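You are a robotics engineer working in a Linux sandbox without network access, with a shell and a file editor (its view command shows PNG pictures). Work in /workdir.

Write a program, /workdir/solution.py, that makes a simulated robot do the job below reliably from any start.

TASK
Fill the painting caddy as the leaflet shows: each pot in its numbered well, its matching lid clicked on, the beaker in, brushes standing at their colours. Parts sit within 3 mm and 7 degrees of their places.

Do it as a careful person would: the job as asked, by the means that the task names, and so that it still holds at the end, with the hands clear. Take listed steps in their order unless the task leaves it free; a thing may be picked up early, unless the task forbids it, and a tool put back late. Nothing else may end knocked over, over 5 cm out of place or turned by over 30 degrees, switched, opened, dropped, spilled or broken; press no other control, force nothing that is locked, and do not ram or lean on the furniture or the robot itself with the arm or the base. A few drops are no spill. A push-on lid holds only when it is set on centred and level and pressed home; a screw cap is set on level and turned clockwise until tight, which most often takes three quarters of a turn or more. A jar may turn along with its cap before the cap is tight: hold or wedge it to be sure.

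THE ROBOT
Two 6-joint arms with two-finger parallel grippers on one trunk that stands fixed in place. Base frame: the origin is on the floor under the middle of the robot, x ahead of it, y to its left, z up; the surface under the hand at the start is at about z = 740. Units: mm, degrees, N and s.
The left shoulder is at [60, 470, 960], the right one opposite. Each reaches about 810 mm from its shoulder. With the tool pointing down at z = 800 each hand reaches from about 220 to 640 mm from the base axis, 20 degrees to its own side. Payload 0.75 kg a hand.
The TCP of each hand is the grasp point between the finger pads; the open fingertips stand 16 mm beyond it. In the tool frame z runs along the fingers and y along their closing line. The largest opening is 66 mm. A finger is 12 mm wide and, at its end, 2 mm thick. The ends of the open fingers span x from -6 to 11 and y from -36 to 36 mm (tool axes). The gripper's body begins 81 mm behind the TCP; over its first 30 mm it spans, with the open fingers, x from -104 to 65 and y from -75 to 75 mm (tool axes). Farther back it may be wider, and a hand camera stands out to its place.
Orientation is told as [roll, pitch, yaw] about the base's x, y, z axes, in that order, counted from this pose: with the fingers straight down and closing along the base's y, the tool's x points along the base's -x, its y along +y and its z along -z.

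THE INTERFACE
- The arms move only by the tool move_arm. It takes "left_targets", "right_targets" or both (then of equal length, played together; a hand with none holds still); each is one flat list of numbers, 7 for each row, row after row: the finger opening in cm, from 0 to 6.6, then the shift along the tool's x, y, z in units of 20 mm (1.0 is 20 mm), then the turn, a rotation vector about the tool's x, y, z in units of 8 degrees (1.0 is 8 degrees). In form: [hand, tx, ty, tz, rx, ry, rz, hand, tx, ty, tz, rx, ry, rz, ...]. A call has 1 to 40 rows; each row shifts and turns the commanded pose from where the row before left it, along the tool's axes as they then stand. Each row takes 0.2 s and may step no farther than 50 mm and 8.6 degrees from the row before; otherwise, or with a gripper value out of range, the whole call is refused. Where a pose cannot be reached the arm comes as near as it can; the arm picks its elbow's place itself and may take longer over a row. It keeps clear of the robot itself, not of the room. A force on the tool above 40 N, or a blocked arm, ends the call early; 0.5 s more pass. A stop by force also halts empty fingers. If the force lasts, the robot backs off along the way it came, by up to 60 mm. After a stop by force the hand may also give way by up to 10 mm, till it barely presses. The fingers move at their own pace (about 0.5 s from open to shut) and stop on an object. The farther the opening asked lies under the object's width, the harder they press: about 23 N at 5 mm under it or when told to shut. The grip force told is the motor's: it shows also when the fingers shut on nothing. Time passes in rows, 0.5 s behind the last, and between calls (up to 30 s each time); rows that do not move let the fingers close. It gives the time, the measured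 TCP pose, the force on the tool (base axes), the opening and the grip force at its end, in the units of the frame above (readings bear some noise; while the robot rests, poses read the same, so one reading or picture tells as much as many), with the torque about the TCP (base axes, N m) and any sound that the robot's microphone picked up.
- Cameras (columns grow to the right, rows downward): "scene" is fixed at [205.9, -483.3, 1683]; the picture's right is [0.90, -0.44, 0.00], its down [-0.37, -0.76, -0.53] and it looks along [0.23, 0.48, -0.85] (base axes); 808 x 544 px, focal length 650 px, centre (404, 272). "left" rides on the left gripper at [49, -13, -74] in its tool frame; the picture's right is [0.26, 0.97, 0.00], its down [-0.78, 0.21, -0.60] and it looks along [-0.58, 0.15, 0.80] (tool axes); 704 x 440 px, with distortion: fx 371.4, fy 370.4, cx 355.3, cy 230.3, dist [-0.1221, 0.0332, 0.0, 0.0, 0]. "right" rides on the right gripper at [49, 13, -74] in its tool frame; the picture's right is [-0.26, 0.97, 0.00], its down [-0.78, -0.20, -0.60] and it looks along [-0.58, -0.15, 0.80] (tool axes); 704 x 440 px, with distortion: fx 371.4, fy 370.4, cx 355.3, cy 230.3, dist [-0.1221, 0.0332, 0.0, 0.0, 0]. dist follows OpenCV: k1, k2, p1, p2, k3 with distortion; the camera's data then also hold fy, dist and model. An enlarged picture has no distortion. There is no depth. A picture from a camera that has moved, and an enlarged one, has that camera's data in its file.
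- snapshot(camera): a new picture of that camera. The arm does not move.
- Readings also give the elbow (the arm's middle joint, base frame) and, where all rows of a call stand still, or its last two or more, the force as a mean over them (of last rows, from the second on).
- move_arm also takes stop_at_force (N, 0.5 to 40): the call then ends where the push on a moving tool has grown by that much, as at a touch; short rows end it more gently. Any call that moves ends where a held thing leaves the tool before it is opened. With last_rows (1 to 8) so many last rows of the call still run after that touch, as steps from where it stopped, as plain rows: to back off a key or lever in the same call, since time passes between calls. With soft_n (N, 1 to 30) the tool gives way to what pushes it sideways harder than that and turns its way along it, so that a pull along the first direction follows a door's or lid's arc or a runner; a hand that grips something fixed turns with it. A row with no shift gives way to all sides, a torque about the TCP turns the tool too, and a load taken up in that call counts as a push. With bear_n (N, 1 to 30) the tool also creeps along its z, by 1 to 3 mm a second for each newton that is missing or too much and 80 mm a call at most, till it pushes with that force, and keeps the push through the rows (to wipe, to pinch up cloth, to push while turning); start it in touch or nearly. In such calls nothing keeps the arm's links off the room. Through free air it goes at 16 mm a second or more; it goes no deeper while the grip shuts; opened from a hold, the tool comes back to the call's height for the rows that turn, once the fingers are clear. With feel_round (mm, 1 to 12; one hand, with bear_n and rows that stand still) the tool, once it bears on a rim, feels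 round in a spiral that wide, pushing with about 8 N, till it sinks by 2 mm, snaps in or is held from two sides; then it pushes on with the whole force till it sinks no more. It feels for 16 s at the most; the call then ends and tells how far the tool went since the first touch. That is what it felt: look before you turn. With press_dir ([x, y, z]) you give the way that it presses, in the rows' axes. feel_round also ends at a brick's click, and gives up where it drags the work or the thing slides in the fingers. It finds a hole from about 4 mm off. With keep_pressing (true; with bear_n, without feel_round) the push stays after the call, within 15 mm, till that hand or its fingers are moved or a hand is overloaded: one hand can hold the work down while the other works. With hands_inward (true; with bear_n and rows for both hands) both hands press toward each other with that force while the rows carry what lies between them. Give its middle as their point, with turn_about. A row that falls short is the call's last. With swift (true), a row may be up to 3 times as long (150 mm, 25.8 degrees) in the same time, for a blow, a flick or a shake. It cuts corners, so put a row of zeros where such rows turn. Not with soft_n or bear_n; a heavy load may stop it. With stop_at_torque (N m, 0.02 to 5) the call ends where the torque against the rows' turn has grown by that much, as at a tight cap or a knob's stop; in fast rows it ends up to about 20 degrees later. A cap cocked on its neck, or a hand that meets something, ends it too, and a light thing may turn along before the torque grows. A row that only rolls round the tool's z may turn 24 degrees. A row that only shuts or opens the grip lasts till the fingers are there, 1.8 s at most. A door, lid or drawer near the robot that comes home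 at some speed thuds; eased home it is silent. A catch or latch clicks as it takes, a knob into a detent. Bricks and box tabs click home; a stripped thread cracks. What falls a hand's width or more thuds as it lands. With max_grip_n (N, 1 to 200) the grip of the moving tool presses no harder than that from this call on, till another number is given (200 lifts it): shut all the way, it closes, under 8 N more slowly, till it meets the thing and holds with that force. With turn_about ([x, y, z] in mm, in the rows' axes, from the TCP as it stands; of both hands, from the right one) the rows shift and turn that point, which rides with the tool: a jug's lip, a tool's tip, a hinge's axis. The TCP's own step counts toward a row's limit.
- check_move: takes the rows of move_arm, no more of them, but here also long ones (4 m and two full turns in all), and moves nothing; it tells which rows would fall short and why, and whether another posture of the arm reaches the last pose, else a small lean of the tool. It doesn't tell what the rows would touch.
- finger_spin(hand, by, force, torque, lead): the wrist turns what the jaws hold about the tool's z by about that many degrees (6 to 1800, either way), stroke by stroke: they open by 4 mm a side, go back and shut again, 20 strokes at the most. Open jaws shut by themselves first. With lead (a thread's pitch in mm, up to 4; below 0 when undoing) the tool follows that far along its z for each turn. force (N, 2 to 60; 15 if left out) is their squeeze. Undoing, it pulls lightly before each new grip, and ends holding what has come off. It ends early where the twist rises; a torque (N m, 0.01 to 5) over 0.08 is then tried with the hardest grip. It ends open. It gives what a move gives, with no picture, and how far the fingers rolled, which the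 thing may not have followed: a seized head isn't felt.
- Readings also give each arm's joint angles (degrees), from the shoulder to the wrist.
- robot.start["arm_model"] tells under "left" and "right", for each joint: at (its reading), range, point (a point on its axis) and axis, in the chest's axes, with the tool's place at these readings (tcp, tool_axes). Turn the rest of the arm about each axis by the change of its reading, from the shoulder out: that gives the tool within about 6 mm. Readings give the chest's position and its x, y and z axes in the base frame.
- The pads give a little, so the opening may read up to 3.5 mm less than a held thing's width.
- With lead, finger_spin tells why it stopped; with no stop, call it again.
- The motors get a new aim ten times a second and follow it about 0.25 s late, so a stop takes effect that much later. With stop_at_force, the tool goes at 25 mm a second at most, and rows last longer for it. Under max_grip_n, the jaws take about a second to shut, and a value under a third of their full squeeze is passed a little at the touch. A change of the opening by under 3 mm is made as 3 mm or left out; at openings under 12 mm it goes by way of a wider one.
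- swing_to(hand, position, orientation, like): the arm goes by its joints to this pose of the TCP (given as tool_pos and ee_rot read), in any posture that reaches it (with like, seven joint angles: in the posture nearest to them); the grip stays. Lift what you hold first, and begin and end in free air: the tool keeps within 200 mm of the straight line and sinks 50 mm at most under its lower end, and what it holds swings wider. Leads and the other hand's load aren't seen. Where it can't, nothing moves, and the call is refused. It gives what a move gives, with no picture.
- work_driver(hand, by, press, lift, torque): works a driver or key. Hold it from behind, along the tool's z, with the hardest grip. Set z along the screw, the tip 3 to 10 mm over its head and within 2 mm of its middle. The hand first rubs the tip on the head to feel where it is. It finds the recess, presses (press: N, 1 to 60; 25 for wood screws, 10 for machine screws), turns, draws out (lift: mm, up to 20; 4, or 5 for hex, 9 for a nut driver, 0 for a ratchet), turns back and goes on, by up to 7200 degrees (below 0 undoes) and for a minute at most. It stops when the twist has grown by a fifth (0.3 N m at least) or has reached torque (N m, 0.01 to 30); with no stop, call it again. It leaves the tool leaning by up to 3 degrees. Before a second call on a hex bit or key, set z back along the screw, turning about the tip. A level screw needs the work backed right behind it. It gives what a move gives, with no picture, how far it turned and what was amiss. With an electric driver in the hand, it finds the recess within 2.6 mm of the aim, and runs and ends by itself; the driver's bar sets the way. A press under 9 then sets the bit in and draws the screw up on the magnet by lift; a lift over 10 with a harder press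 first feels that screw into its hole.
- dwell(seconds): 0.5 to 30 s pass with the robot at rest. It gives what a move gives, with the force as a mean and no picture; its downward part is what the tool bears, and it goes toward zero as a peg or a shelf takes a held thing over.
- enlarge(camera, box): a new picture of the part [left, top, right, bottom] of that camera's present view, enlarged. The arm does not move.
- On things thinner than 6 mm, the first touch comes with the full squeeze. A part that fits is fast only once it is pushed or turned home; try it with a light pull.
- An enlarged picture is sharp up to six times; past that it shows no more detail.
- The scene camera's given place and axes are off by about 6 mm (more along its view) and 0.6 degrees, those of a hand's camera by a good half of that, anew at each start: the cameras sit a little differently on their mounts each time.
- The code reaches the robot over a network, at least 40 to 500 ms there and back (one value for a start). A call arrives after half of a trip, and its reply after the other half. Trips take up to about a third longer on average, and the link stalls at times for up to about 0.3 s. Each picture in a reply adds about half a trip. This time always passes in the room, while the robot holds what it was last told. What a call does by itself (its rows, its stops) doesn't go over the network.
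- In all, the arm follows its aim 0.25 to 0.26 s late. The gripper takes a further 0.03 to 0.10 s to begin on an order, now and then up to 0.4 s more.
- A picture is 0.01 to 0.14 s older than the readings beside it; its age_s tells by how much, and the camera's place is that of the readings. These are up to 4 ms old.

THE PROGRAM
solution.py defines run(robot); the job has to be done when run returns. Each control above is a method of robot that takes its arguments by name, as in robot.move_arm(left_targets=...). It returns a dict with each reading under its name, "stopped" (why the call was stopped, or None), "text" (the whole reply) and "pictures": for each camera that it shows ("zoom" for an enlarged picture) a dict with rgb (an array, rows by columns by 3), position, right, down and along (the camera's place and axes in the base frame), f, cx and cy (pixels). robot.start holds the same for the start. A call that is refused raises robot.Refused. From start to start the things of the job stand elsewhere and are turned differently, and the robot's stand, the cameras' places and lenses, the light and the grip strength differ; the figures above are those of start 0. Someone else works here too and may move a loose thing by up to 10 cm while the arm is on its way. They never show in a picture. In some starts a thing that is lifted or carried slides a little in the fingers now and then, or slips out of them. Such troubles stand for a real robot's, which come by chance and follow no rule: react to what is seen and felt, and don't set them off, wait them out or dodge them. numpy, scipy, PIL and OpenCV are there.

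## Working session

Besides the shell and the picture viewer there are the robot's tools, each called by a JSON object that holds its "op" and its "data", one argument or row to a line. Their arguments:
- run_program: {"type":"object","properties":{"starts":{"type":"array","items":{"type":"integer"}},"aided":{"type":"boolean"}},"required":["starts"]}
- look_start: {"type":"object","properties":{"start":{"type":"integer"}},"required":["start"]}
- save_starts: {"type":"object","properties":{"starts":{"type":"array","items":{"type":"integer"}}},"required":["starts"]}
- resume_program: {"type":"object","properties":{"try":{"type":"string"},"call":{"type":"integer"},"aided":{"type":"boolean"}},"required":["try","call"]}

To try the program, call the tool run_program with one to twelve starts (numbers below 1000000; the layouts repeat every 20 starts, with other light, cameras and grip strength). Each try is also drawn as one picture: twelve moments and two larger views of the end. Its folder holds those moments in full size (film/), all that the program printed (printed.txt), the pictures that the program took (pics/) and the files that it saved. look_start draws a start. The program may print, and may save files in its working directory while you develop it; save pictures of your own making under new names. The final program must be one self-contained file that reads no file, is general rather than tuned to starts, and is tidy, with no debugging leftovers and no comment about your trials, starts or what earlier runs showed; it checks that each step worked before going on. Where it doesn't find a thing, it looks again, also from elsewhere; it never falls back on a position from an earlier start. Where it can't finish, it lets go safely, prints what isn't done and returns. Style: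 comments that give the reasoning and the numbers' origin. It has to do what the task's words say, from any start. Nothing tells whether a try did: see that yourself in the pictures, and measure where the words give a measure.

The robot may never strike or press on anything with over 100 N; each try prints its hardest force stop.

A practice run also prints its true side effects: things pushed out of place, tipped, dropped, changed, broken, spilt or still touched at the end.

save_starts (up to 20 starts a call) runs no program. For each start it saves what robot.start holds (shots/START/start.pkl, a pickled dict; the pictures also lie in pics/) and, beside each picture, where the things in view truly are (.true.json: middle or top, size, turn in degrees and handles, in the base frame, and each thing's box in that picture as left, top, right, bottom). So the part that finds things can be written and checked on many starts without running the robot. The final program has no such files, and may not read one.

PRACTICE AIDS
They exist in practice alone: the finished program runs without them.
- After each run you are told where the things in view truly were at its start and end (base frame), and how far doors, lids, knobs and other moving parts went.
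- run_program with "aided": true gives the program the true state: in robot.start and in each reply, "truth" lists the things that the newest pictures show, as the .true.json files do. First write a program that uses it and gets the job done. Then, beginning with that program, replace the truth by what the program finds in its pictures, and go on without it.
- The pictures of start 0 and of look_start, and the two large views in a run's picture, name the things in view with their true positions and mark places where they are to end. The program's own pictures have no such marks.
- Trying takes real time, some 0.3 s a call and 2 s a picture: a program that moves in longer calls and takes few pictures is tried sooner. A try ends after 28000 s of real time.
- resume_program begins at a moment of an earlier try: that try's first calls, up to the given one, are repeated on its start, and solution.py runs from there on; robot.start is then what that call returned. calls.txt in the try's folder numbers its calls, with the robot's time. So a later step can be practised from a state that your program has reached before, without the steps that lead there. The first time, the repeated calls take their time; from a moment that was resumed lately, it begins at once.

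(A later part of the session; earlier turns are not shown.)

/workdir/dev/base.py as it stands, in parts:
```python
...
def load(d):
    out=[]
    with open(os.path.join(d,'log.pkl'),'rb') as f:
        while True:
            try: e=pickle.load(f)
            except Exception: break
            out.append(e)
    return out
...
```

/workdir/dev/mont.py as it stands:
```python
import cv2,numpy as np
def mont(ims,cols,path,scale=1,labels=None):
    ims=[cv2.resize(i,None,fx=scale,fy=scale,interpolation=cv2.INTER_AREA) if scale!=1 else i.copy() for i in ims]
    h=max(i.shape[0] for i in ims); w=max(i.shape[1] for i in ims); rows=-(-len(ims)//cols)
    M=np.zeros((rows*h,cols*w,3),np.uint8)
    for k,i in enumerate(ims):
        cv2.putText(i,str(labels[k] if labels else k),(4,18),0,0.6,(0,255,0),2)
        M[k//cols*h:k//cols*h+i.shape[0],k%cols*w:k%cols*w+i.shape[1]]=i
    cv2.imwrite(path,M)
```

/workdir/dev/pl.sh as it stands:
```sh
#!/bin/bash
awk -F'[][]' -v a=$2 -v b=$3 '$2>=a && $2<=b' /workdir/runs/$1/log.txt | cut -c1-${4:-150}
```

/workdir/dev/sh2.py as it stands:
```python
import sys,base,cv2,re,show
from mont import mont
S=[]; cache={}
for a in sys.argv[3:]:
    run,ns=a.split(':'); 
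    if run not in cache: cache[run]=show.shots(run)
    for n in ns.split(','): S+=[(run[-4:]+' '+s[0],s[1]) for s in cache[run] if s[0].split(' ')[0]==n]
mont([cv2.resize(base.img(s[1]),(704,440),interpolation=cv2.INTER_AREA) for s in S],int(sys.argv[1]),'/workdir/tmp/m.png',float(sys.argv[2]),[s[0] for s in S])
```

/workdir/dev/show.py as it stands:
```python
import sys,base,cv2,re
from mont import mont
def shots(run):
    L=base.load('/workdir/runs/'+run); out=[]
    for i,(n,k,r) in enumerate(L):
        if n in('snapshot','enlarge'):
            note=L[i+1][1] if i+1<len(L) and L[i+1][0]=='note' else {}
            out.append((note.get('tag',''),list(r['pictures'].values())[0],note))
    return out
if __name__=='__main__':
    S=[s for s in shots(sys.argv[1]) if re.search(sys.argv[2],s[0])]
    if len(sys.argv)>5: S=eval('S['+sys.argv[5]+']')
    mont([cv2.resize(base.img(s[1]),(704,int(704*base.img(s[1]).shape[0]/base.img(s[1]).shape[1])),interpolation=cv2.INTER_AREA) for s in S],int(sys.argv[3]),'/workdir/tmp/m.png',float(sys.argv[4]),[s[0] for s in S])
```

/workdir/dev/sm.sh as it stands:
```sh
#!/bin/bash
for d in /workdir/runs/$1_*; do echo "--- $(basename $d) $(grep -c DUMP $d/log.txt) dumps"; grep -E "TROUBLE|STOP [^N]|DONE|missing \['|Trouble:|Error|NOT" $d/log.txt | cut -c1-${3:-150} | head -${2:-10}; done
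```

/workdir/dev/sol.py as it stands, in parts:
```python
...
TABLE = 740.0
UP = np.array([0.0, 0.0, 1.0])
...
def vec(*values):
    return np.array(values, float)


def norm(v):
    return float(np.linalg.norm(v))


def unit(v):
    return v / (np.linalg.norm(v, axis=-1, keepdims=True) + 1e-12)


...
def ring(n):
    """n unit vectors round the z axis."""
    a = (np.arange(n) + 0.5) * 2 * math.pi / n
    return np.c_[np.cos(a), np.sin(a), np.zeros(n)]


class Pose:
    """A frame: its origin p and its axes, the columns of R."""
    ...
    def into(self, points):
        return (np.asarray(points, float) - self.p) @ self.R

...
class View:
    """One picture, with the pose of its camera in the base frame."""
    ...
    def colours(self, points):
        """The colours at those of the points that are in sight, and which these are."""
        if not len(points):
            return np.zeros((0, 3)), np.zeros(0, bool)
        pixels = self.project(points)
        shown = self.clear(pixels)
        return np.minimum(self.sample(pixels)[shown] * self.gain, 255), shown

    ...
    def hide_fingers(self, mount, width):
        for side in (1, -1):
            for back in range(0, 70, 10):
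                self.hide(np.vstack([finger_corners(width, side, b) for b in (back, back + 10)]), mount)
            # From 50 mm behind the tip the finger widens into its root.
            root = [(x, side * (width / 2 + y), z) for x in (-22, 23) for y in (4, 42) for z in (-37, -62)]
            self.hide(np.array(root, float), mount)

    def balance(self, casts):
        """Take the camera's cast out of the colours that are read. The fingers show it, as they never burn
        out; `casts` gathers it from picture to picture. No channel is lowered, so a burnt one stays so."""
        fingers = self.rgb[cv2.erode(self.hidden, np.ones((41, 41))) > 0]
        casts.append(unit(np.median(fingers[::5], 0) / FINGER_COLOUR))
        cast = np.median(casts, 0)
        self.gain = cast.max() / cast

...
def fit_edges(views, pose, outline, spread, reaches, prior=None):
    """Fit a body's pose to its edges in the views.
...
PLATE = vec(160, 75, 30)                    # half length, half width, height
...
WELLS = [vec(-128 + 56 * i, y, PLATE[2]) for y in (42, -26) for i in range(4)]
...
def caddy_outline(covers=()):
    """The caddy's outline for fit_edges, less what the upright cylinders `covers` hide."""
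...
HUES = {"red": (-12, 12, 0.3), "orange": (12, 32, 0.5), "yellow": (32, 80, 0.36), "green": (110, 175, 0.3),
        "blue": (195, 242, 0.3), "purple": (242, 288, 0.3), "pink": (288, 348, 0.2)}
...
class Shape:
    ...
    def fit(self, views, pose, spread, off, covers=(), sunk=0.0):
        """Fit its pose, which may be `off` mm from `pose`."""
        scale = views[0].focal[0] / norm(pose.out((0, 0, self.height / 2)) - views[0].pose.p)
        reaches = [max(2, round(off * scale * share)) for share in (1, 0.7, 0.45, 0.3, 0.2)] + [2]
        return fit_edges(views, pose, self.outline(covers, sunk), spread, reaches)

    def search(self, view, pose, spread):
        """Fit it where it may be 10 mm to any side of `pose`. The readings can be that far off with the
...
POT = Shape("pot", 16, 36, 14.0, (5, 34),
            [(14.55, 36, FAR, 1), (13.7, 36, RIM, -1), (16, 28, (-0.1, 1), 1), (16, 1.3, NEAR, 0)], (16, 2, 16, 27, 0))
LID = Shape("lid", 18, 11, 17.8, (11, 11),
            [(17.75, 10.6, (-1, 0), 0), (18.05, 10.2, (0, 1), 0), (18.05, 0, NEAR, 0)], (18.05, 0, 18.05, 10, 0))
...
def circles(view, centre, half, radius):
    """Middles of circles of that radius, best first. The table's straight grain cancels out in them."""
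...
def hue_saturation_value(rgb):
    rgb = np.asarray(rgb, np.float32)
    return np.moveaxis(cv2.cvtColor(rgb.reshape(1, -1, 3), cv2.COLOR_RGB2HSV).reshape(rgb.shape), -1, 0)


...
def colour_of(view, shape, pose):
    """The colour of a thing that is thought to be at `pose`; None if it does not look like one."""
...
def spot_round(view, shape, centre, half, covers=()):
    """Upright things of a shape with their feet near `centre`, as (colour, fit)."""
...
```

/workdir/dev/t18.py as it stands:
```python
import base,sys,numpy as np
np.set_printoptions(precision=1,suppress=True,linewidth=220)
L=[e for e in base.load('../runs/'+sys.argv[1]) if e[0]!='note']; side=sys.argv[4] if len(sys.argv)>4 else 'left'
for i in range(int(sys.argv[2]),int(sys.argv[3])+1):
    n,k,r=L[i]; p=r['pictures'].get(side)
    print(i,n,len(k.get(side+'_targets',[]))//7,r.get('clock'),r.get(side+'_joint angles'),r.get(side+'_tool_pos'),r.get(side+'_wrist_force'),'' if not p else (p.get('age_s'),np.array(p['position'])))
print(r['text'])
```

```bash
cd /workdir; bash dev/sm.sh 033 12 170 | grep -v "DONE \[\]"; cd dev; python3 t30.py 033 | tail -12
```

```text
--- 033_start3015 24 dumps
[312] HEARD snap STOP stopped in row 2 (left hand): the force on the tool passed its limit at 40 N (the readings are from after the stop); the commanded pose is now the m
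[312] TROUBLE stopped in row 2 (left hand): the force on the tool passed its limit at 40 N (the readings are from after the stop); the commanded pose is now the measured 
[316] TROUBLE in recovery the red lid is not in the fingers as it should be
[320] TROUBLE in recovery the red lid is not in the fingers as it should be
[324] TROUBLE in recovery the red lid is not in the fingers as it should be
[377] TROUBLE the red lid is not to be seen
[610] TROUBLE the red lid is not to be seen
[858] TROUBLE the red pot is not to be seen
[913] TROUBLE the red pot is not to be seen
[923] NOT DONE ['red pot', 'red lid']
--- 033_start3018 21 dumps
--- 033_start3019 21 dumps
--- 033_start3020 21 dumps
--- 033_start3021 21 dumps
[750] TROUBLE the arm has stopped short
--- 033_start3022 21 dumps
--- 033_start3023 21 dumps
--- 033_start3024 21 dumps
--- 033_start3025 21 dumps
--- 033_start3026 22 dumps
[366] TROUBLE the orange lid is no longer before the fingers
[424] TROUBLE the orange lid is not to be seen
[795] TROUBLE the arm has stopped short
--- 033_start3027 21 dumps
--- 033_start3028 21 dumps
lid [49.3 -2.2 -1.4 -3.9 35. ] ('3020', 285)
lid [52.3 -2.1 -1.2 -6.  35.2] ('3020', 464)
brush [47.   2.2 -0.3  3.6 11.3] ('3021', 740)
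lid [53.1 -2.5 -0.4 -4.4 35. ] ('3022', 465)
lid [50.  -1.4 -0.6 -3.7 35.4] ('3023', 321)
lid [68.5 -0.5  2.4 -4.1 34.8] ('3023', 456)
lid [49.9  0.1 -0.9 -3.9 34.9] ('3024', 330)
lid [47.4 -3.4 -1.6 -4.1 34.9] ('3025', 296)
pot [44.6 -2.8  0.3 -4.5 30.5] ('3027', 237)
lid [91.8 -0.7  2.4 -3.1 35.5] ('3027', 356)
lid [52.6 -1.4  0.9 -3.6 35.2] ('3027', 375)
lid [52.  -2.  -2.7 -3.6 34.9] ('3028', 294)
```

```bash
cd /workdir; bash dev/pl.sh 033_start3015 300 330 200 | head -30; cd dev; python3 t18.py 033_start3015 306 316 left | head -11; echo; grep -h "pushed \(16\|22\|28\|33\)" ../runs/03[23]_*/log.txt | sed 's/.*pushed \([0-9]*\).*\(True\|False\)/\1 \2/' | sort | uniq -c
```

```text
[300]   close 68 72 [-0.12  0.54  0.45 -0.09 -0.03  0.  ]
[303]   shut [1.14 0.69 1.07] 35.3
[306]   hold 51 53 0 0 [-0.21  0.21  1.04 -0.03 -0.31  0.  ] 35.3
[306]   caddy_in 72 76 [-1.01  0.78 -0.41 -0.06 -0.15  0.07]
[306]   pot 54 58 [ 0.14 -0.74  0.03]
[308]   ready [ 0.    0.32 -0.21]
[309]   pushed 3 [ 0.35 -0.7   0.08] [ 1.9 -1.4  7.2] 35.3 False
[310]   pushed 16 [ 0.05 -0.5  -0.42] [ 6.7 -4.1 10. ] 35.3 False
[311]   pushed 22 [-0.65  0.04 -0.73] [10.4 -7.1 14.2] 35.3 False
[312] HEARD snap STOP stopped in row 2 (left hand): the force on the tool passed its limit at 40 N (the readings are from after the stop); the commanded pose is now the measured one []
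[312] TROUBLE stopped in row 2 (left hand): the force on the tool passed its limit at 40 N (the readings are from after the stop); the commanded pose is now the measured one
[316]   hold 22 57 -3 -16 [ 0.58 -0.12 -4.78 -0.59  3.23  0.  ] 33.2
[316] TROUBLE in recovery the red lid is not in the fingers as it should be
[320]   hold 20 54 -3 -16 [-1.12  0.39 -3.26 -1.14  4.49  0.  ] 33.2
[320] TROUBLE in recovery the red lid is not in the fingers as it should be
[324]   hold 24 57 -3 -16 [ 1.43  0.53 -7.01  4.17  4.9  -0.04] 33.2
[324] TROUBLE in recovery the red lid is not in the fingers as it should be
[327] ===== red lid
306 snapshot 0 None None None None (0.11, array([522.1, 150.7, 891.1]))
307 move_arm 6 412.3 [33.2, 50.4, 0.0, 60.4, 0.5, 43.2, 2.7] [592.4, 120.3, 818.8] [2.0, -1.1, 2.4] 
308 move_arm 1 413.1 [33.2, 50.4, 0.0, 60.4, 0.6, 43.6, 2.8] [591.5, 120.8, 818.2] [7.6, -5.2, -3.3] 
309 move_arm 5 414.7 [33.3, 51.5, 0.0, 60.5, 0.2, 42.3, 3.0] [591.8, 120.3, 807.1] [1.9, -1.4, 7.2] 
310 move_arm 2 415.7 [33.3, 51.5, 0.0, 60.6, 0.2, 42.2, 3.0] [591.5, 120.5, 806.6] [6.7, -4.1, 10.0] 
311 move_arm 2 416.7 [33.3, 51.4, 0.0, 61.0, 0.3, 41.9, 3.0] [590.8, 121.1, 806.3] [10.4, -7.1, 14.2] 
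312 move_arm 2 417.9 [33.2, 52.9, 0.0, 60.4, 0.3, 42.6, 2.8] [588.4, 123.3, 791.8] [-4.1, 4.0, 2.9] 
313 move_arm 1 418.7 [33.2, 52.9, 0.0, 60.4, 0.3, 42.7, 2.8] [588.4, 123.3, 791.9] [-3.6, 2.9, 0.1] 
314 move_arm 5 420.3 [33.2, 51.4, 0.0, 60.4, 0.4, 44.7, 2.8] [586.7, 124.4, 806.2] [0.6, -0.4, -5.4] 
315 move_arm 17 424.3 [44.2, 33.2, 0.0, 103.6, 0.2, 17.2, 3.1] [423.5, 116.5, 780.0] [1.0, 0.1, 2.7] 
316 snapshot 0 None None None None (0.106, array([358.3, 157. , 825.8]))

     78 16 False
    114 16 True
     28 22 False
     50 22 True
      1 28 False
     26 28 True
      1 33 True
```

```bash
cd /workdir; bash dev/pl.sh 033_start3026 350 432 170 | grep -v "caddy_in\|  seen \(pink\|purple\|blue\|green\|black\|red\|teal\|white\|orange brush\)" | head -30; echo; bash dev/pl.sh 033_start3026 785 800 250 | head; echo;  bash dev/pl.sh 033_start3021 735 756 250 | head -12
```

```text
[350]   hold 49 53 0 0 [-0.25 -0.33  0.11  0.03 -0.09 -0.  ] 35.0
[354]   pushed 1.5 [1.01 0.03 0.36] [-4.15 -8.61  5.1 ] 35.0 False
[363]   hover 58 73 [ 1.14 -0.56 -0.85] orange
[363] fetch orange lid [-51.53  39.74 100.67   0.     3.6   -0.  ] [-20.21  57.42  53.07 -30.35  43.28  53.64]
[366]   close 25 73 [ 6.58 -5.92 -0.4  -0.03  0.04 -0.  ]
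[366] TROUBLE the orange lid is no longer before the fingers
[370] ===== orange lid
[373]   hover 28 73 [7.51 1.2  0.2 ] yellow
[424] TROUBLE the orange lid is not to be seen
[427] DUMP orange_lid
[427] ===== red lid
[430]   hover 70 73 [-0.43 -0.17 -0.62] red
[430] fetch red lid [-55.91  44.87  89.28   0.     9.85  -0.  ] [-30.79  57.22  53.47   0.    33.31  -0.  ]

[788]   hold 34 35 0 0 [-0.14  0.23 -0.07  0.24 -0.32  0.  ] 11.4
[792]   pushed 1 [-0.4  -0.84 -0.67] [-4.6 -1.4  5.9] 11.4 False
[795] HEARD None STOP None ["right hand out of reach, approached as far as the arm can: row 3 (row 3: the arm can't take that pose from this posture; short by 7.0 mm and 2.0 degrees)"]
[795] TROUBLE the arm has stopped short
[799] ===== white brush

[740]   shut [ 1.64 -0.02  1.77] 11.3
[744]   hold 48 56 0 0 [ 0.27 -0.21  0.65 -1.4   0.06 -0.  ] 11.3
[747]   pushed 1 [0.3  1.95 1.05] [-0.9 -0.4  5.9] 11.3 False
[750] HEARD None STOP None ["right hand out of reach, approached as far as the arm can: row 4 (row 4: the arm can't take that pose from this posture; short by 8.0 mm and 4.0 degrees)"]
[750] TROUBLE the arm has stopped short
[754] ===== orange brush
```

```bash
cd /workdir; grep -n "orange lid" runs/033_start3026/log.txt | cut -c1-170; cd dev; python3 - <<'E'
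import base,glob,numpy as np
for d in sorted(glob.glob('/workdir/runs/033_*')):
    L=[e for e in base.load(d) if e[0]!='note']
    g=[e[2]['left_grip_force'] for e in L if 'left_grip_force' in e[2] and 34<e[2]['left_grip_width']<36]
    print(d[-4:],np.median(g),end=' | ')
E
python3 sh2.py 3 0.62 033_start3026:363,366,373,375,377; 
```

```text
34:[45]   seen orange lid [ 658.99 -103.93  739.69] 71 73 387 
192:[338] ===== orange lid
193:[338] relay orange lid right [400.  40. 740.] 0
200:[363] fetch orange lid [-51.53  39.74 100.67   0.     3.6   -0.  ] [-20.21  57.42  53.07 -30.35  43.28  53.64]
202:[366] TROUBLE the orange lid is no longer before the fingers
203:[370] ===== orange lid
222:[424] TROUBLE the orange lid is not to be seen
345:[638] ===== orange lid
346:[671]   seen orange lid [310.84  53.67 739.73] 57 58 414 
348:[675] fetch orange lid [-59.06  32.58 116.98   0.    -5.56  -0.  ] [-20.21  57.42  53.07 -30.35  43.28  53.64]
359:[695]   check orange lid 70 73 [ 0.7  -0.33 -0.12 -0.11 -0.15  0.  ] orange
444:[897]   check orange lid 72 73 [ 0.55 -0.57 -0.05 -0.03 -0.42 -0.  ] orange
3015 32.9 | 3018 32.9 | 3019 29.0 | 3020 33.0 | 3021 32.9 | 3022 31.0 | 3023 23.95 | 3024 28.0 | 3025 32.9 | 3026 30.9 | 3027 24.0 | 3028 33.0 | 
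```

View /workdir/tmp/m.png

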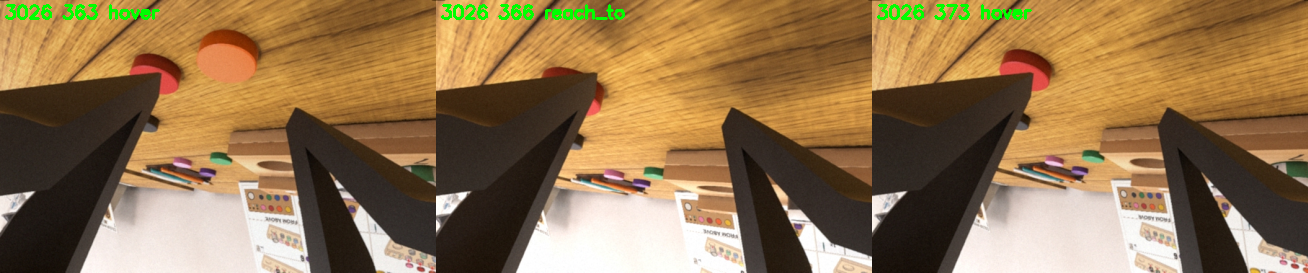

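```bash
cd /workdir/dev; bash pl.sh 033_start3026 373 424 120 | head -24; python3 - <<'E'
import show
S=show.shots('033_start3026')
print([s[0] for s in S if 373<int(s[0].split()[0])<425 or 638<int(s[0].split()[0])<674])
E
```

```text
[373]   hover 28 73 [7.51 1.2  0.2 ] yellow
[376]   seen red lid [390.08 -18.05 739.66] 68 72 336 [-0.57  1.25 -0.08]
[395]   seen red lid [391.11 -18.43 739.87] 74 74 305 [ 1.03 -0.38  0.22]
[395]   seen black lid [ 442.45 -115.14  740.01] 71 73 296 [ 0.06  0.67 -0.62]
[395]   seen blue lid [ 426.44 -190.83  739.79] 70 72 282 [-0.16  1.04  0.32]
[397]   seen pink lid [ 600.98 -222.68  739.44] 70 72 282 [-0.28  0.73 -0.12]
[397]   seen green lid [ 588.48 -116.01  739.41] 69 72 288 [-0.7   1.35 -0.35]
[397]   seen teal brush [ 607.65 -335.67  755.22] 103 112 310 [-0.02  0.09 -1.45]
[397]   seen purple lid [ 675.53 -223.87  739.76] 54 59 327 [-0.47  0.89  0.16]
[399]   seen white brush [ 610.04 -379.5   755.91] 108 112 299 [-0.14  1.01  0.7 ]
[399]   seen orange brush [ 603.94 -290.75  755.58] 108 112 303 [-0.72  0.29  0.22]
[399]   seen teal brush [ 606.48 -335.87  756.86] 103 112 296 [-1.17 -0.2   1.64]
[403]   seen blue lid [ 426.2  -190.82  739.64] 69 72 277 [-0.24  0.01 -0.15]
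[407]   seen purple lid [ 675.72 -224.7   739.33] 72 73 283 [ 0.19 -0.83 -0.43]
[407]   seen white brush [ 610.4  -380.1   754.68] 102 106 268 [ 0.36 -0.6  -1.23]
[407]   seen orange brush [ 603.79 -290.9   756.27] 103 112 244 [-0.14 -0.15  0.69]
[407]   seen teal brush [ 606.8  -335.52  757.17] 102 112 250 [0.31 0.36 0.31]
[418]   seen white beaker [762.43 305.84 740.21] 113 119 303 [-1.93  0.02 -0.37]
[424] TROUBLE the orange lid is not to be seenTraceback (most recent call last):
  File "<stdin>", line 3, in <module>
IndexError: list index out of range
```

```bash
cd /workdir/dev; cat show.py | head -20; python3 sh2.py 3 0.62 033_start3026:376,378,395,403,420,424
```

```text
import sys,base,cv2,re
from mont import mont
def shots(run):
    L=base.load('/workdir/runs/'+run); out=[]
    for i,(n,k,r) in enumerate(L):
        if n in('snapshot','enlarge'):
            note=L[i+1][1] if i+1<len(L) and L[i+1][0]=='note' else {}
            out.append((note.get('tag',''),list(r['pictures'].values())[0],note))
    return out
if __name__=='__main__':
    S=[s for s in shots(sys.argv[1]) if re.search(sys.argv[2],s[0])]
    if len(sys.argv)>5: S=eval('S['+sys.argv[5]+']')
    mont([cv2.resize(base.img(s[1]),(704,int(704*base.img(s[1]).shape[0]/base.img(s[1]).shape[1])),interpolation=cv2.INTER_AREA) for s in S],int(sys.argv[3]),'/workdir/tmp/m.png',float(sys.argv[4]),[s[0] for s in S])
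```

View /workdir/tmp/m.png

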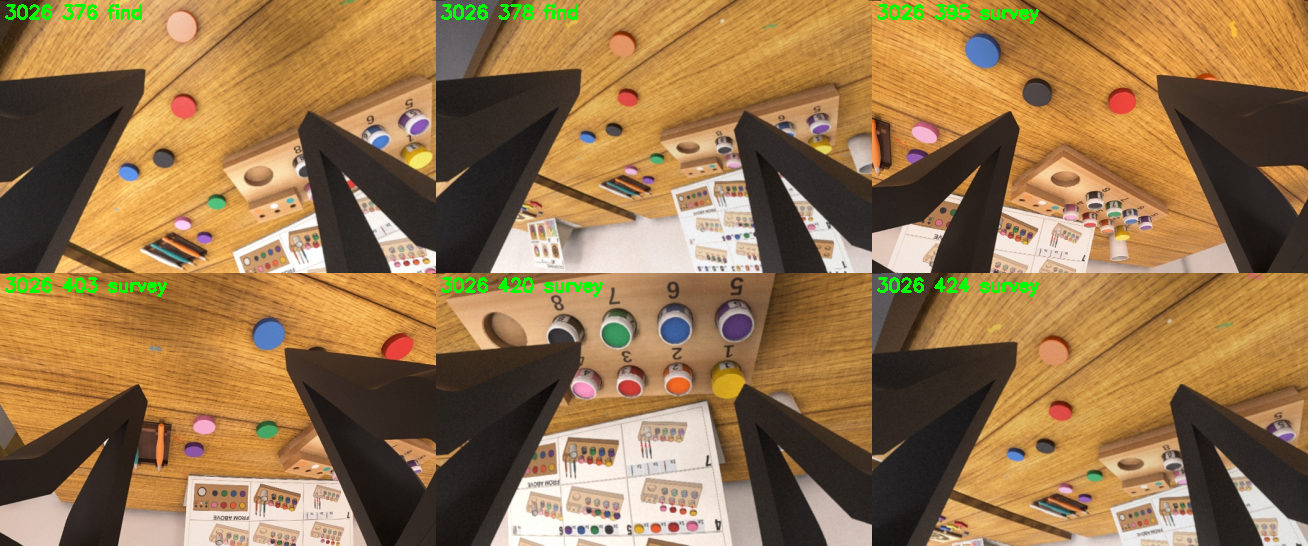

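```bash
cd /workdir/dev; cat > t31.py <<'E'
"""round things that fit well in survey/find pictures but get no colour"""
import sys,glob,re,base,show,numpy as np,sol
from sol import *
np.set_printoptions(precision=2,suppress=True,linewidth=200)
def work(d):
    out=[]; casts={'left':[],'right':[]}; n=0
    for tag,pic,note in show.shots(d.split('/')[-1]):
        if not re.search('survey|find$',tag): continue
        pic=dict(pic); pic['rgb']=base.img(pic)
        v=View(pic,note['eye']); v.hide_fingers(note['mount'],note['width']); v.balance(casts[note['side']])
        ray=v.pose.R@unit(vec(0,-0.25,1)); c=v.pose.p+ray*(TABLE-v.pose.p[2])/ray[2]+(50,0,0)
        for shape in (LID,POT):
            for top in circles(v,c+shape.height*UP,270,shape.mouth)[:24]:
                f=shape.fit([v],Pose(top-shape.height*UP),(4,4,1,.2,.2,.01),2.5)
                if not(f.share>(0.78 if shape is LID else .62) and f.agree>36): continue
                t=f.pose.out((0,0,shape.height)); s=v.pose.p-t
                if (abs(note['caddy'].into(t+s*max(0,TABLE+30-t[2])/s[2])[:2])<PLATE[:2]).all() or unit(s)[2]<.42: continue
                a=colour_of(v,shape,f.pose); old=dict(HUES)
                HUES['orange']=(12,32,.25); HUES['yellow']=(32,80,.25); b=colour_of(v,shape,f.pose); HUES.update(old); n+=bool(a)
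                if a!=b:
                    col=np.median(v.colours(f.pose.out(ring(24)*shape.patch[0]+shape.patch[1]*UP))[0],0)
                    out.append('%s %s %s %s->%s %s %d/%d hsv %s'%(d[-4:],tag,shape.name,a,b,f.pose.p[:2].round(),f.agree,f.visible,hue_saturation_value(col)))
    return out,n
if __name__=='__main__':
    from multiprocessing import Pool
    N=0
    for o,n in Pool(2).imap(work,sorted(sum([glob.glob('/workdir/runs/%s_*'%n) for n in sys.argv[1:]],[]))):
        N+=n
        for l in o: print(l,flush=True)
    print(N,'classified')
E
timeout 560 python3 t31.py 033 032 029 2>&1 | tail -40
```

```text
3024 41 survey lid None->orange [ 491. -124.] 68/72 hsv [ 22.71   0.33 118.21]
3024 43 survey lid None->orange [ 491. -122.] 42/45 hsv [ 22.73   0.35 160.65]
3024 45 survey lid None->orange [ 491. -121.] 69/73 hsv [ 21.29   0.34 132.12]
3024 47 survey lid None->orange [ 491. -123.] 71/74 hsv [ 22.15   0.33 119.29]
3024 49 survey lid None->orange [ 491. -123.] 69/73 hsv [ 22.17   0.34 128.77]
3024 57 survey lid None->orange [ 490. -125.] 72/74 hsv [ 22.15   0.33 121.9 ]
3024 59 survey lid None->orange [ 491. -124.] 65/69 hsv [23.48  0.32 92.92]
3024 62 survey pot None->orange [555. 312.] 89/104 hsv [ 22.75   0.31 107.37]
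3025 34 survey pot None->orange [543. 305.] 84/90 hsv [21.76  0.28 91.09]
3025 36 survey pot None->orange [543. 305.] 86/101 hsv [19.96  0.29 68.99]
3025 38 survey pot None->orange [544. 305.] 80/82 hsv [18.52  0.3  65.55]
3025 45 survey lid None->orange [ 509. -114.] 57/65 hsv [ 22.12   0.33 126.01]
3025 47 survey lid None->orange [ 509. -114.] 72/74 hsv [ 20.99   0.32 105.91]
3025 49 survey lid None->orange [ 509. -116.] 71/74 hsv [21.29  0.32 94.14]
3025 51 survey lid None->orange [ 508. -115.] 70/72 hsv [ 22.62   0.32 102.36]
3025 57 survey lid None->orange [ 508. -117.] 73/74 hsv [22.45  0.31 99.75]
3025 314 find lid None->orange [ 507. -114.] 73/75 hsv [22.93  0.28 85.75]
3026 40 survey pot None->orange [437. 300.] 97/102 hsv [23.18  0.31 91.46]
3026 43 survey lid None->orange [ 443. -116.] 69/71 hsv [ 22.23   0.33 117.73]
3026 57 survey lid None->orange [ 444. -116.] 71/74 hsv [ 21.76   0.33 115.91]
3026 59 survey lid None->orange [ 443. -116.] 52/54 hsv [ 24.04   0.34 127.85]
3026 62 survey pot None->orange [437. 299.] 75/87 hsv [ 22.49   0.32 102.22]
3026 70 survey pot None->orange [437. 300.] 83/107 hsv [ 24.11   0.3  107.32]
3026 72 survey lid None->orange [ 441. -113.] 72/75 hsv [ 20.8    0.28 129.1 ]
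3026 72 survey pot None->orange [436. 300.] 92/104 hsv [23.24  0.3  98.2 ]
3026 376 find lid None->orange [ 441. -115.] 72/74 hsv [ 21.43   0.3  125.85]
3026 378 find lid None->orange [ 442. -114.] 72/75 hsv [ 23.83   0.28 109.41]
3026 395 survey lid None->orange [ 442. -115.] 71/73 hsv [ 21.99   0.33 118.51]
3026 409 survey lid None->orange [ 443. -115.] 73/75 hsv [ 21.94   0.33 120.13]
3026 424 survey lid None->orange [ 442. -115.] 73/75 hsv [ 21.63   0.3  114.35]
3027 36 survey pot None->orange [666. 131.] 71/77 hsv [18.12  0.26 73.51]
3027 41 survey lid None->orange [ 613. -257.] 70/74 hsv [23.84  0.29 88.99]
3027 41 survey pot None->orange [666. 133.] 98/108 hsv [23.52  0.29 82.89]
3027 43 survey lid None->orange [ 614. -256.] 65/71 hsv [ 22.92   0.3  102.94]
3027 45 survey lid None->orange [ 614. -256.] 69/72 hsv [23.25  0.31 86.04]
3027 47 survey lid None->orange [ 612. -257.] 71/74 hsv [22.91  0.29 88.05]
3028 38 survey pot None->orange [479. 348.] 93/104 hsv [21.9   0.29 93.4 ]
3028 41 survey lid None->orange [ 452. -128.] 64/71 hsv [19.51  0.32 90.81]
3028 264 find lid None->orange [ 453. -128.] 68/72 hsv [ 20.17   0.33 114.79]
1089 classified
```

```bash
cd /workdir/dev; grep -n -A4 "def img" base.py; sed -i "s/pic\['rgb'\]=base.img(pic)/pic['rgb']=base.img(pic)[...,::-1].copy()/" t31.py; timeout 560 python3 t31.py 033 032 029 2>&1 | tail -40
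```

```text
36:def img(p): return cv2.imdecode(p['rgb'],1)
37-class Arm:
38-    def __init__(s,robot,side):
39-        s.robot=robot; s.side=side; s.r=robot.start; s.grip=66
40-        s.p=s.pos()+[4,0,8]; s.R=R0.copy()
1585 classified
```

```bash
cd /workdir/dev; cat > t32.py <<'E'
import sys,re,base,show,numpy as np,sol
from sol import *
np.set_printoptions(precision=2,suppress=True,linewidth=200)
casts={'left':[],'right':[]}; P=vec(310.8,53.7,740)
for tag,pic,note in show.shots('033_start3026'):
    if not tag: continue
    n=int(tag.split()[0])
    if n>672: break
    if n%3 and n not in(376,378,424,671): continue
    pic=dict(pic); pic['rgb']=base.img(pic)[...,::-1].copy()
    v=View(pic,note['eye']); v.hide_fingers(note['mount'],note['width']); v.balance(casts[note['side']])
    if n in(376,378,424,671):
        c=circles(v,vec(400,40,751),220,LID.mouth); k=[i for i,x in enumerate(c) if norm((x-P)[:2])<15]
        print(tag,len(c),k,v.gain)
        for st in [Pose(P)]+[Pose(c[i]-11*UP) for i in k]:
            f=LID.fit([v],st,(4,4,1,.2,.2,.01),2.5)
            col=np.median(v.colours(f.pose.out(ring(24)*11+11*UP))[0],0)
            print('   ',f.pose.p,f.agree,f.visible,col,hue_saturation_value(col),colour_of(v,LID,f.pose))
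E
python3 t32.py
```

```text
376 find 8 [2] [1.   1.07 1.15]
    [309.82  54.85 739.28] 47 64 [242.8  206.23 186.13] [ 21.28   0.23 242.8 ] None
    [308.86  55.1  739.41] 45 63 [243.09 207.23 187.35] [ 21.4    0.23 243.09] None
378 find 12 [3] [1.   1.07 1.14]
    [310.13  54.91 739.39] 63 74 [226.99 159.82 114.88] [ 24.05   0.49 226.99] None
    [310.11  54.99 739.46] 66 74 [227.   159.82 114.88] [ 24.05   0.49 227.  ] None
424 survey 12 [3] [1.   1.06 1.13]
    [309.91  54.68 739.51] 64 73 [219.74 156.07 114.25] [ 23.79   0.48 219.74] None
    [309.91  54.78 739.65] 64 73 [219.78 156.06 114.2 ] [ 23.79   0.48 219.78] None
671 survey 7 [0] [1.   1.14 1.25]
    [310.83  53.67 739.72] 57 58 [254.55 160.84  98.94] [ 23.87   0.61 254.55] orange
    [310.81  53.64 739.75] 57 58 [254.56 160.84  98.92] [ 23.87   0.61 254.56] orange
```

```bash
cd /workdir/dev; cat >> t32.py <<'E'
            points = np.vstack([ring(2 * radius) * radius for radius in (4, 8, 11, 13, 15)]) + 11 * UP
            colours, shown = v.colours(f.pose.out(points))
            logs, slope = np.log(colours + 40), points[shown]
            uneven = abs(logs - slope @ np.linalg.lstsq(slope, logs, rcond=None)[0]).max(1)
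            old=dict(HUES); HUES['orange']=(12,32,.25); print('       uneven',np.percentile(uneven,95),colour_of(v,LID,f.pose)); HUES.update(old)
E
python3 t32.py | grep uneven; python3 -c "
import t31
print(t31.work('/workdir/runs/033_start3026'))"; grep -n "rgb" t31.py
```

```text
       uneven 0.020535822432944155 None
       uneven 0.021167792994792024 None
       uneven 0.024649937833186003 orange
       uneven 0.02522993139987365 orange
       uneven 0.02108309360039815 orange
       uneven 0.0212580094743112 orange
       uneven 0.015453549504548187 orange
       uneven 0.0157152917543576 orange
([], 107)
9:        pic=dict(pic); pic['rgb']=base.img(pic)[...,::-1].copy()
```

```bash
cd /workdir/dev; cat > t33.py <<'E'
"""false orange/yellow things on the caddy with relaxed limits"""
import sys,glob,re,base,show,numpy as np,sol
from sol import *
np.set_printoptions(precision=1,suppress=True,linewidth=200)
HUES['orange']=(12,32,.3); HUES['yellow']=(32,80,.3)
def work(d):
    out=[]; casts={'left':[],'right':[]}; n=0
    for tag,pic,note in show.shots(d.split('/')[-1]):
        if not re.search('read_dots|refind|inspect',tag) and not (tag.endswith('calibrate') and int(tag.split()[0])>23): continue
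        pic=dict(pic); pic['rgb']=base.img(pic)[...,::-1].copy(); n+=1
        v=View(pic,note['eye']); v.hide_fingers(note['mount'],note['width']); v.balance(casts[note['side']])
        C=note['caddy']; fit=fit_edges([v],C,caddy_outline(),(10,10,10,3,3,3),(14,10,6,4,3,2)); C=fit.pose
        for shape in (LID,POT):
            for level in (16,30)+((45.5,55) if shape is LID else ()):
                for col,f in spot_round(v,shape,C.p+level*UP,160):
                    p=C.into(f.pose.p)
                    if col in('orange','yellow') and (abs(p[:2])<PLATE[:2]).all():
                        if 'inspect' in tag and norm((p-WELLS[col=='orange'])[:2])<25: continue
                        out.append('%s %s %s %s %s %d/%d'%(d[-4:],tag,shape.name,col,p,f.agree,f.visible))
    return out,n
if __name__=='__main__':
    from multiprocessing import Pool
    N=0
    for o,n in Pool(2).imap(work,sorted(sum([glob.glob('/workdir/runs/%s_*'%n) for n in sys.argv[1:]],[]))):
        N+=n
        for l in o: print(l,flush=True)
    print(N,'pictures')
E
timeout 560 python3 t33.py 033 032 2>&1 | tail -20
```

```text
3008 31 calibrate lid orange [130.9 -56.3  55.5] 48/59
3012 30 calibrate lid orange [131.8 -53.5  56. ] 38/42
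3013 215 refind_caddy pot yellow [-128.5   41.8   16.2] 79/108
3013 215 refind_caddy pot yellow [-112.6   35.    29.8] 73/108
3014 27 calibrate lid orange [132.5 -54.   55.6] 42/47
3024 27 calibrate lid orange [130.6 -55.9  56.1] 44/53
3026 27 calibrate lid orange [131.5 -54.8  56.1] 43/50
181 pictures
```

```bash
cd /workdir/dev; python3 t18.py 033_start3026 791 797 right | head -7; python3 t18.py 033_start3021 746 752 right | head -7; grep -h "fetch .* brush False" ../runs/033_*/log.txt | cut -c1-140 | tail -22
```

```text
791 move_arm 1 1234.9 [17.7, 25.5, 0.0, 133.6, 4.0, -11.8, -4.2] [439.5, -352.0, 756.9] [-3.4, -2.3, 4.1] 
792 move_arm 2 1236.1 [17.7, 25.8, 0.0, 133.6, 4.1, -12.2, -4.2] [440.1, -351.7, 755.5] [-4.6, -1.4, 5.9] 
793 move_arm 1 1237.1 [17.6, 25.8, 0.0, 133.6, 3.2, -12.1, -3.8] [440.2, -351.4, 755.5] [-0.7, 0.0, -2.3] 
794 move_arm 1 1238.2 [17.6, 25.8, 0.0, 133.6, 3.9, -12.2, -3.9] [440.5, -352.3, 755.8] [1.5, -0.5, -1.0] 
795 move_arm 5 1239.6 [17.8, 24.5, 0.0, 130.2, -7.3, -3.2, 7.2] [442.2, -345.6, 761.4] [0.3, -2.1, -5.4] 
796 move_arm 1 1240.6 [17.8, 24.5, 0.0, 130.1, -7.1, -3.2, 7.1] [442.5, -345.5, 761.6] [-1.0, -2.4, -5.5] 
797 move_arm 1 1242.1 [17.9, 24.5, 0.0, 130.1, -7.4, -3.2, 7.2] [442.6, -345.4, 761.7] [-0.8, -0.2, 0.1] 
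746 move_arm 5 1099.8 [21.9, 25.7, 0.0, 133.5, -3.7, -14.9, 0.0] [436.5, -314.9, 761.8] [-5.0, -2.6, 4.4] 
747 move_arm 3 1101.1 [21.9, 26.3, 0.0, 133.5, -5.5, -15.9, 0.7] [436.5, -313.0, 759.8] [-0.9, -0.4, 5.9] 
748 move_arm 1 1102.0 [21.9, 26.3, 0.0, 133.5, -5.4, -16.0, 0.6] [436.5, -313.1, 759.8] [0.9, -1.3, -1.5] 
749 move_arm 1 1103.1 [22.0, 26.3, 0.0, 133.5, -5.2, -16.0, 0.6] [436.5, -312.8, 759.9] [-0.2, -0.2, -2.7] 
750 move_arm 6 1104.6 [22.2, 25.2, 0.0, 127.9, -17.6, -1.1, 12.9] [440.2, -314.0, 762.4] [-1.3, -2.2, -3.5] 
751 move_arm 1 1105.5 [22.2, 25.1, 0.0, 127.9, -17.7, -1.1, 13.0] [440.4, -313.8, 762.6] [-0.7, -2.2, -3.4] 
752 move_arm 1 1106.7 [22.2, 25.1, 0.0, 127.9, -19.1, -1.1, 14.2] [440.5, -313.5, 762.8] [-1.1, -2.3, -2.7] 
[644] fetch teal brush False [18.56 48.4  71.86 -6.59 51.33 34.79] [ 35.    28.54 114.34   0.    27.12  -0.  ]
[745] fetch orange brush False [ 23.7   50.26  68.54 -11.64  49.62  43.09] [ 35.    27.   118.66   0.    19.34   0.  ]
[556] fetch teal brush False [15.31 50.75 67.57 -7.15 47.85 25.06] [ 35.    27.   118.66   0.    19.34   0.  ]
[608] fetch white brush False [10.72 48.4  72.3  -5.92 45.04 20.05] [ 35.    27.   118.66   0.    19.34   0.  ]
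[664] fetch orange brush False [ 20.4   51.59  66.89 -12.64  44.18  34.23] [ 20.    25.9  122.76   0.    11.33  -0.  ]
[629] fetch teal brush False [ 18.42  59.65  49.79 -17.75  58.5   57.18] [ 20.    25.9  122.76   0.    11.33  -0.  ]
[676] fetch white brush False [ 13.94  53.9   60.37 -12.79  55.66  51.22] [ 20.    27.   118.66   0.    19.34  -0.  ]
[729] fetch orange brush False [ 25.21  63.9   46.15 -35.75  54.29  73.11] [ 20.    25.8  133.45   0.   -14.25  -0.  ]
[603] fetch teal brush False [16.21 45.77 76.39  0.62 47.86 -3.  ] [ 35.    28.54 114.34   0.    27.12  -0.  ]
[650] fetch white brush False [11.39 46.34 74.8   1.64 48.94 -8.12] [ 35.    28.54 114.34   0.    27.12  -0.  ]
[706] fetch orange brush False [21.31 45.48 76.76 -0.64 47.77  3.13] [ 35.    28.54 114.34   0.    27.12  -0.  ]
[565] fetch teal brush False [ 19.53  55.88  57.88 -18.05  53.65  56.01] [ 20.    25.9  122.76   0.    11.33  -0.  ]
[612] fetch white brush False [ 14.79  51.08  66.22 -12.8   52.24  49.52] [ 20.    27.   118.66   0.    19.34  -0.  ]
[661] fetch orange brush False [ 26.43  58.79  56.69 -38.16  49.52  76.53] [ 20.    25.8  133.45   0.   -14.25  -0.  ]
[727] fetch teal brush False [ 14.49  53.52  68.23 -14.62  24.4   21.97] [ 20.    25.8  133.45   0.   -14.25  -0.  ]
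[777] fetch white brush False [ 9.64 52.51 70.44 -9.38 22.48 13.79] [ 20.    25.8  133.45   0.   -14.25  -0.  ]
[844] fetch orange brush False [ 19.07  55.61  63.71 -19.15  28.01  29.91] [ 20.    25.8  133.45   0.   -14.25  -0.  ]
[559] fetch teal brush False [ 12.74  50.48  68.78   5.12  41.13 -13.16] [ 35.    25.9  122.76   0.    11.33  -0.  ]
[604] fetch white brush False [  8.12  52.53  64.17   7.23  44.15 -19.18] [ 35.    25.9  122.76   0.    11.33  -0.  ]
[656] fetch orange brush False [17.72 52.39 63.87  1.76 48.81 -6.09] [ 20.    27.   118.66   0.    19.34  -0.  ]
```

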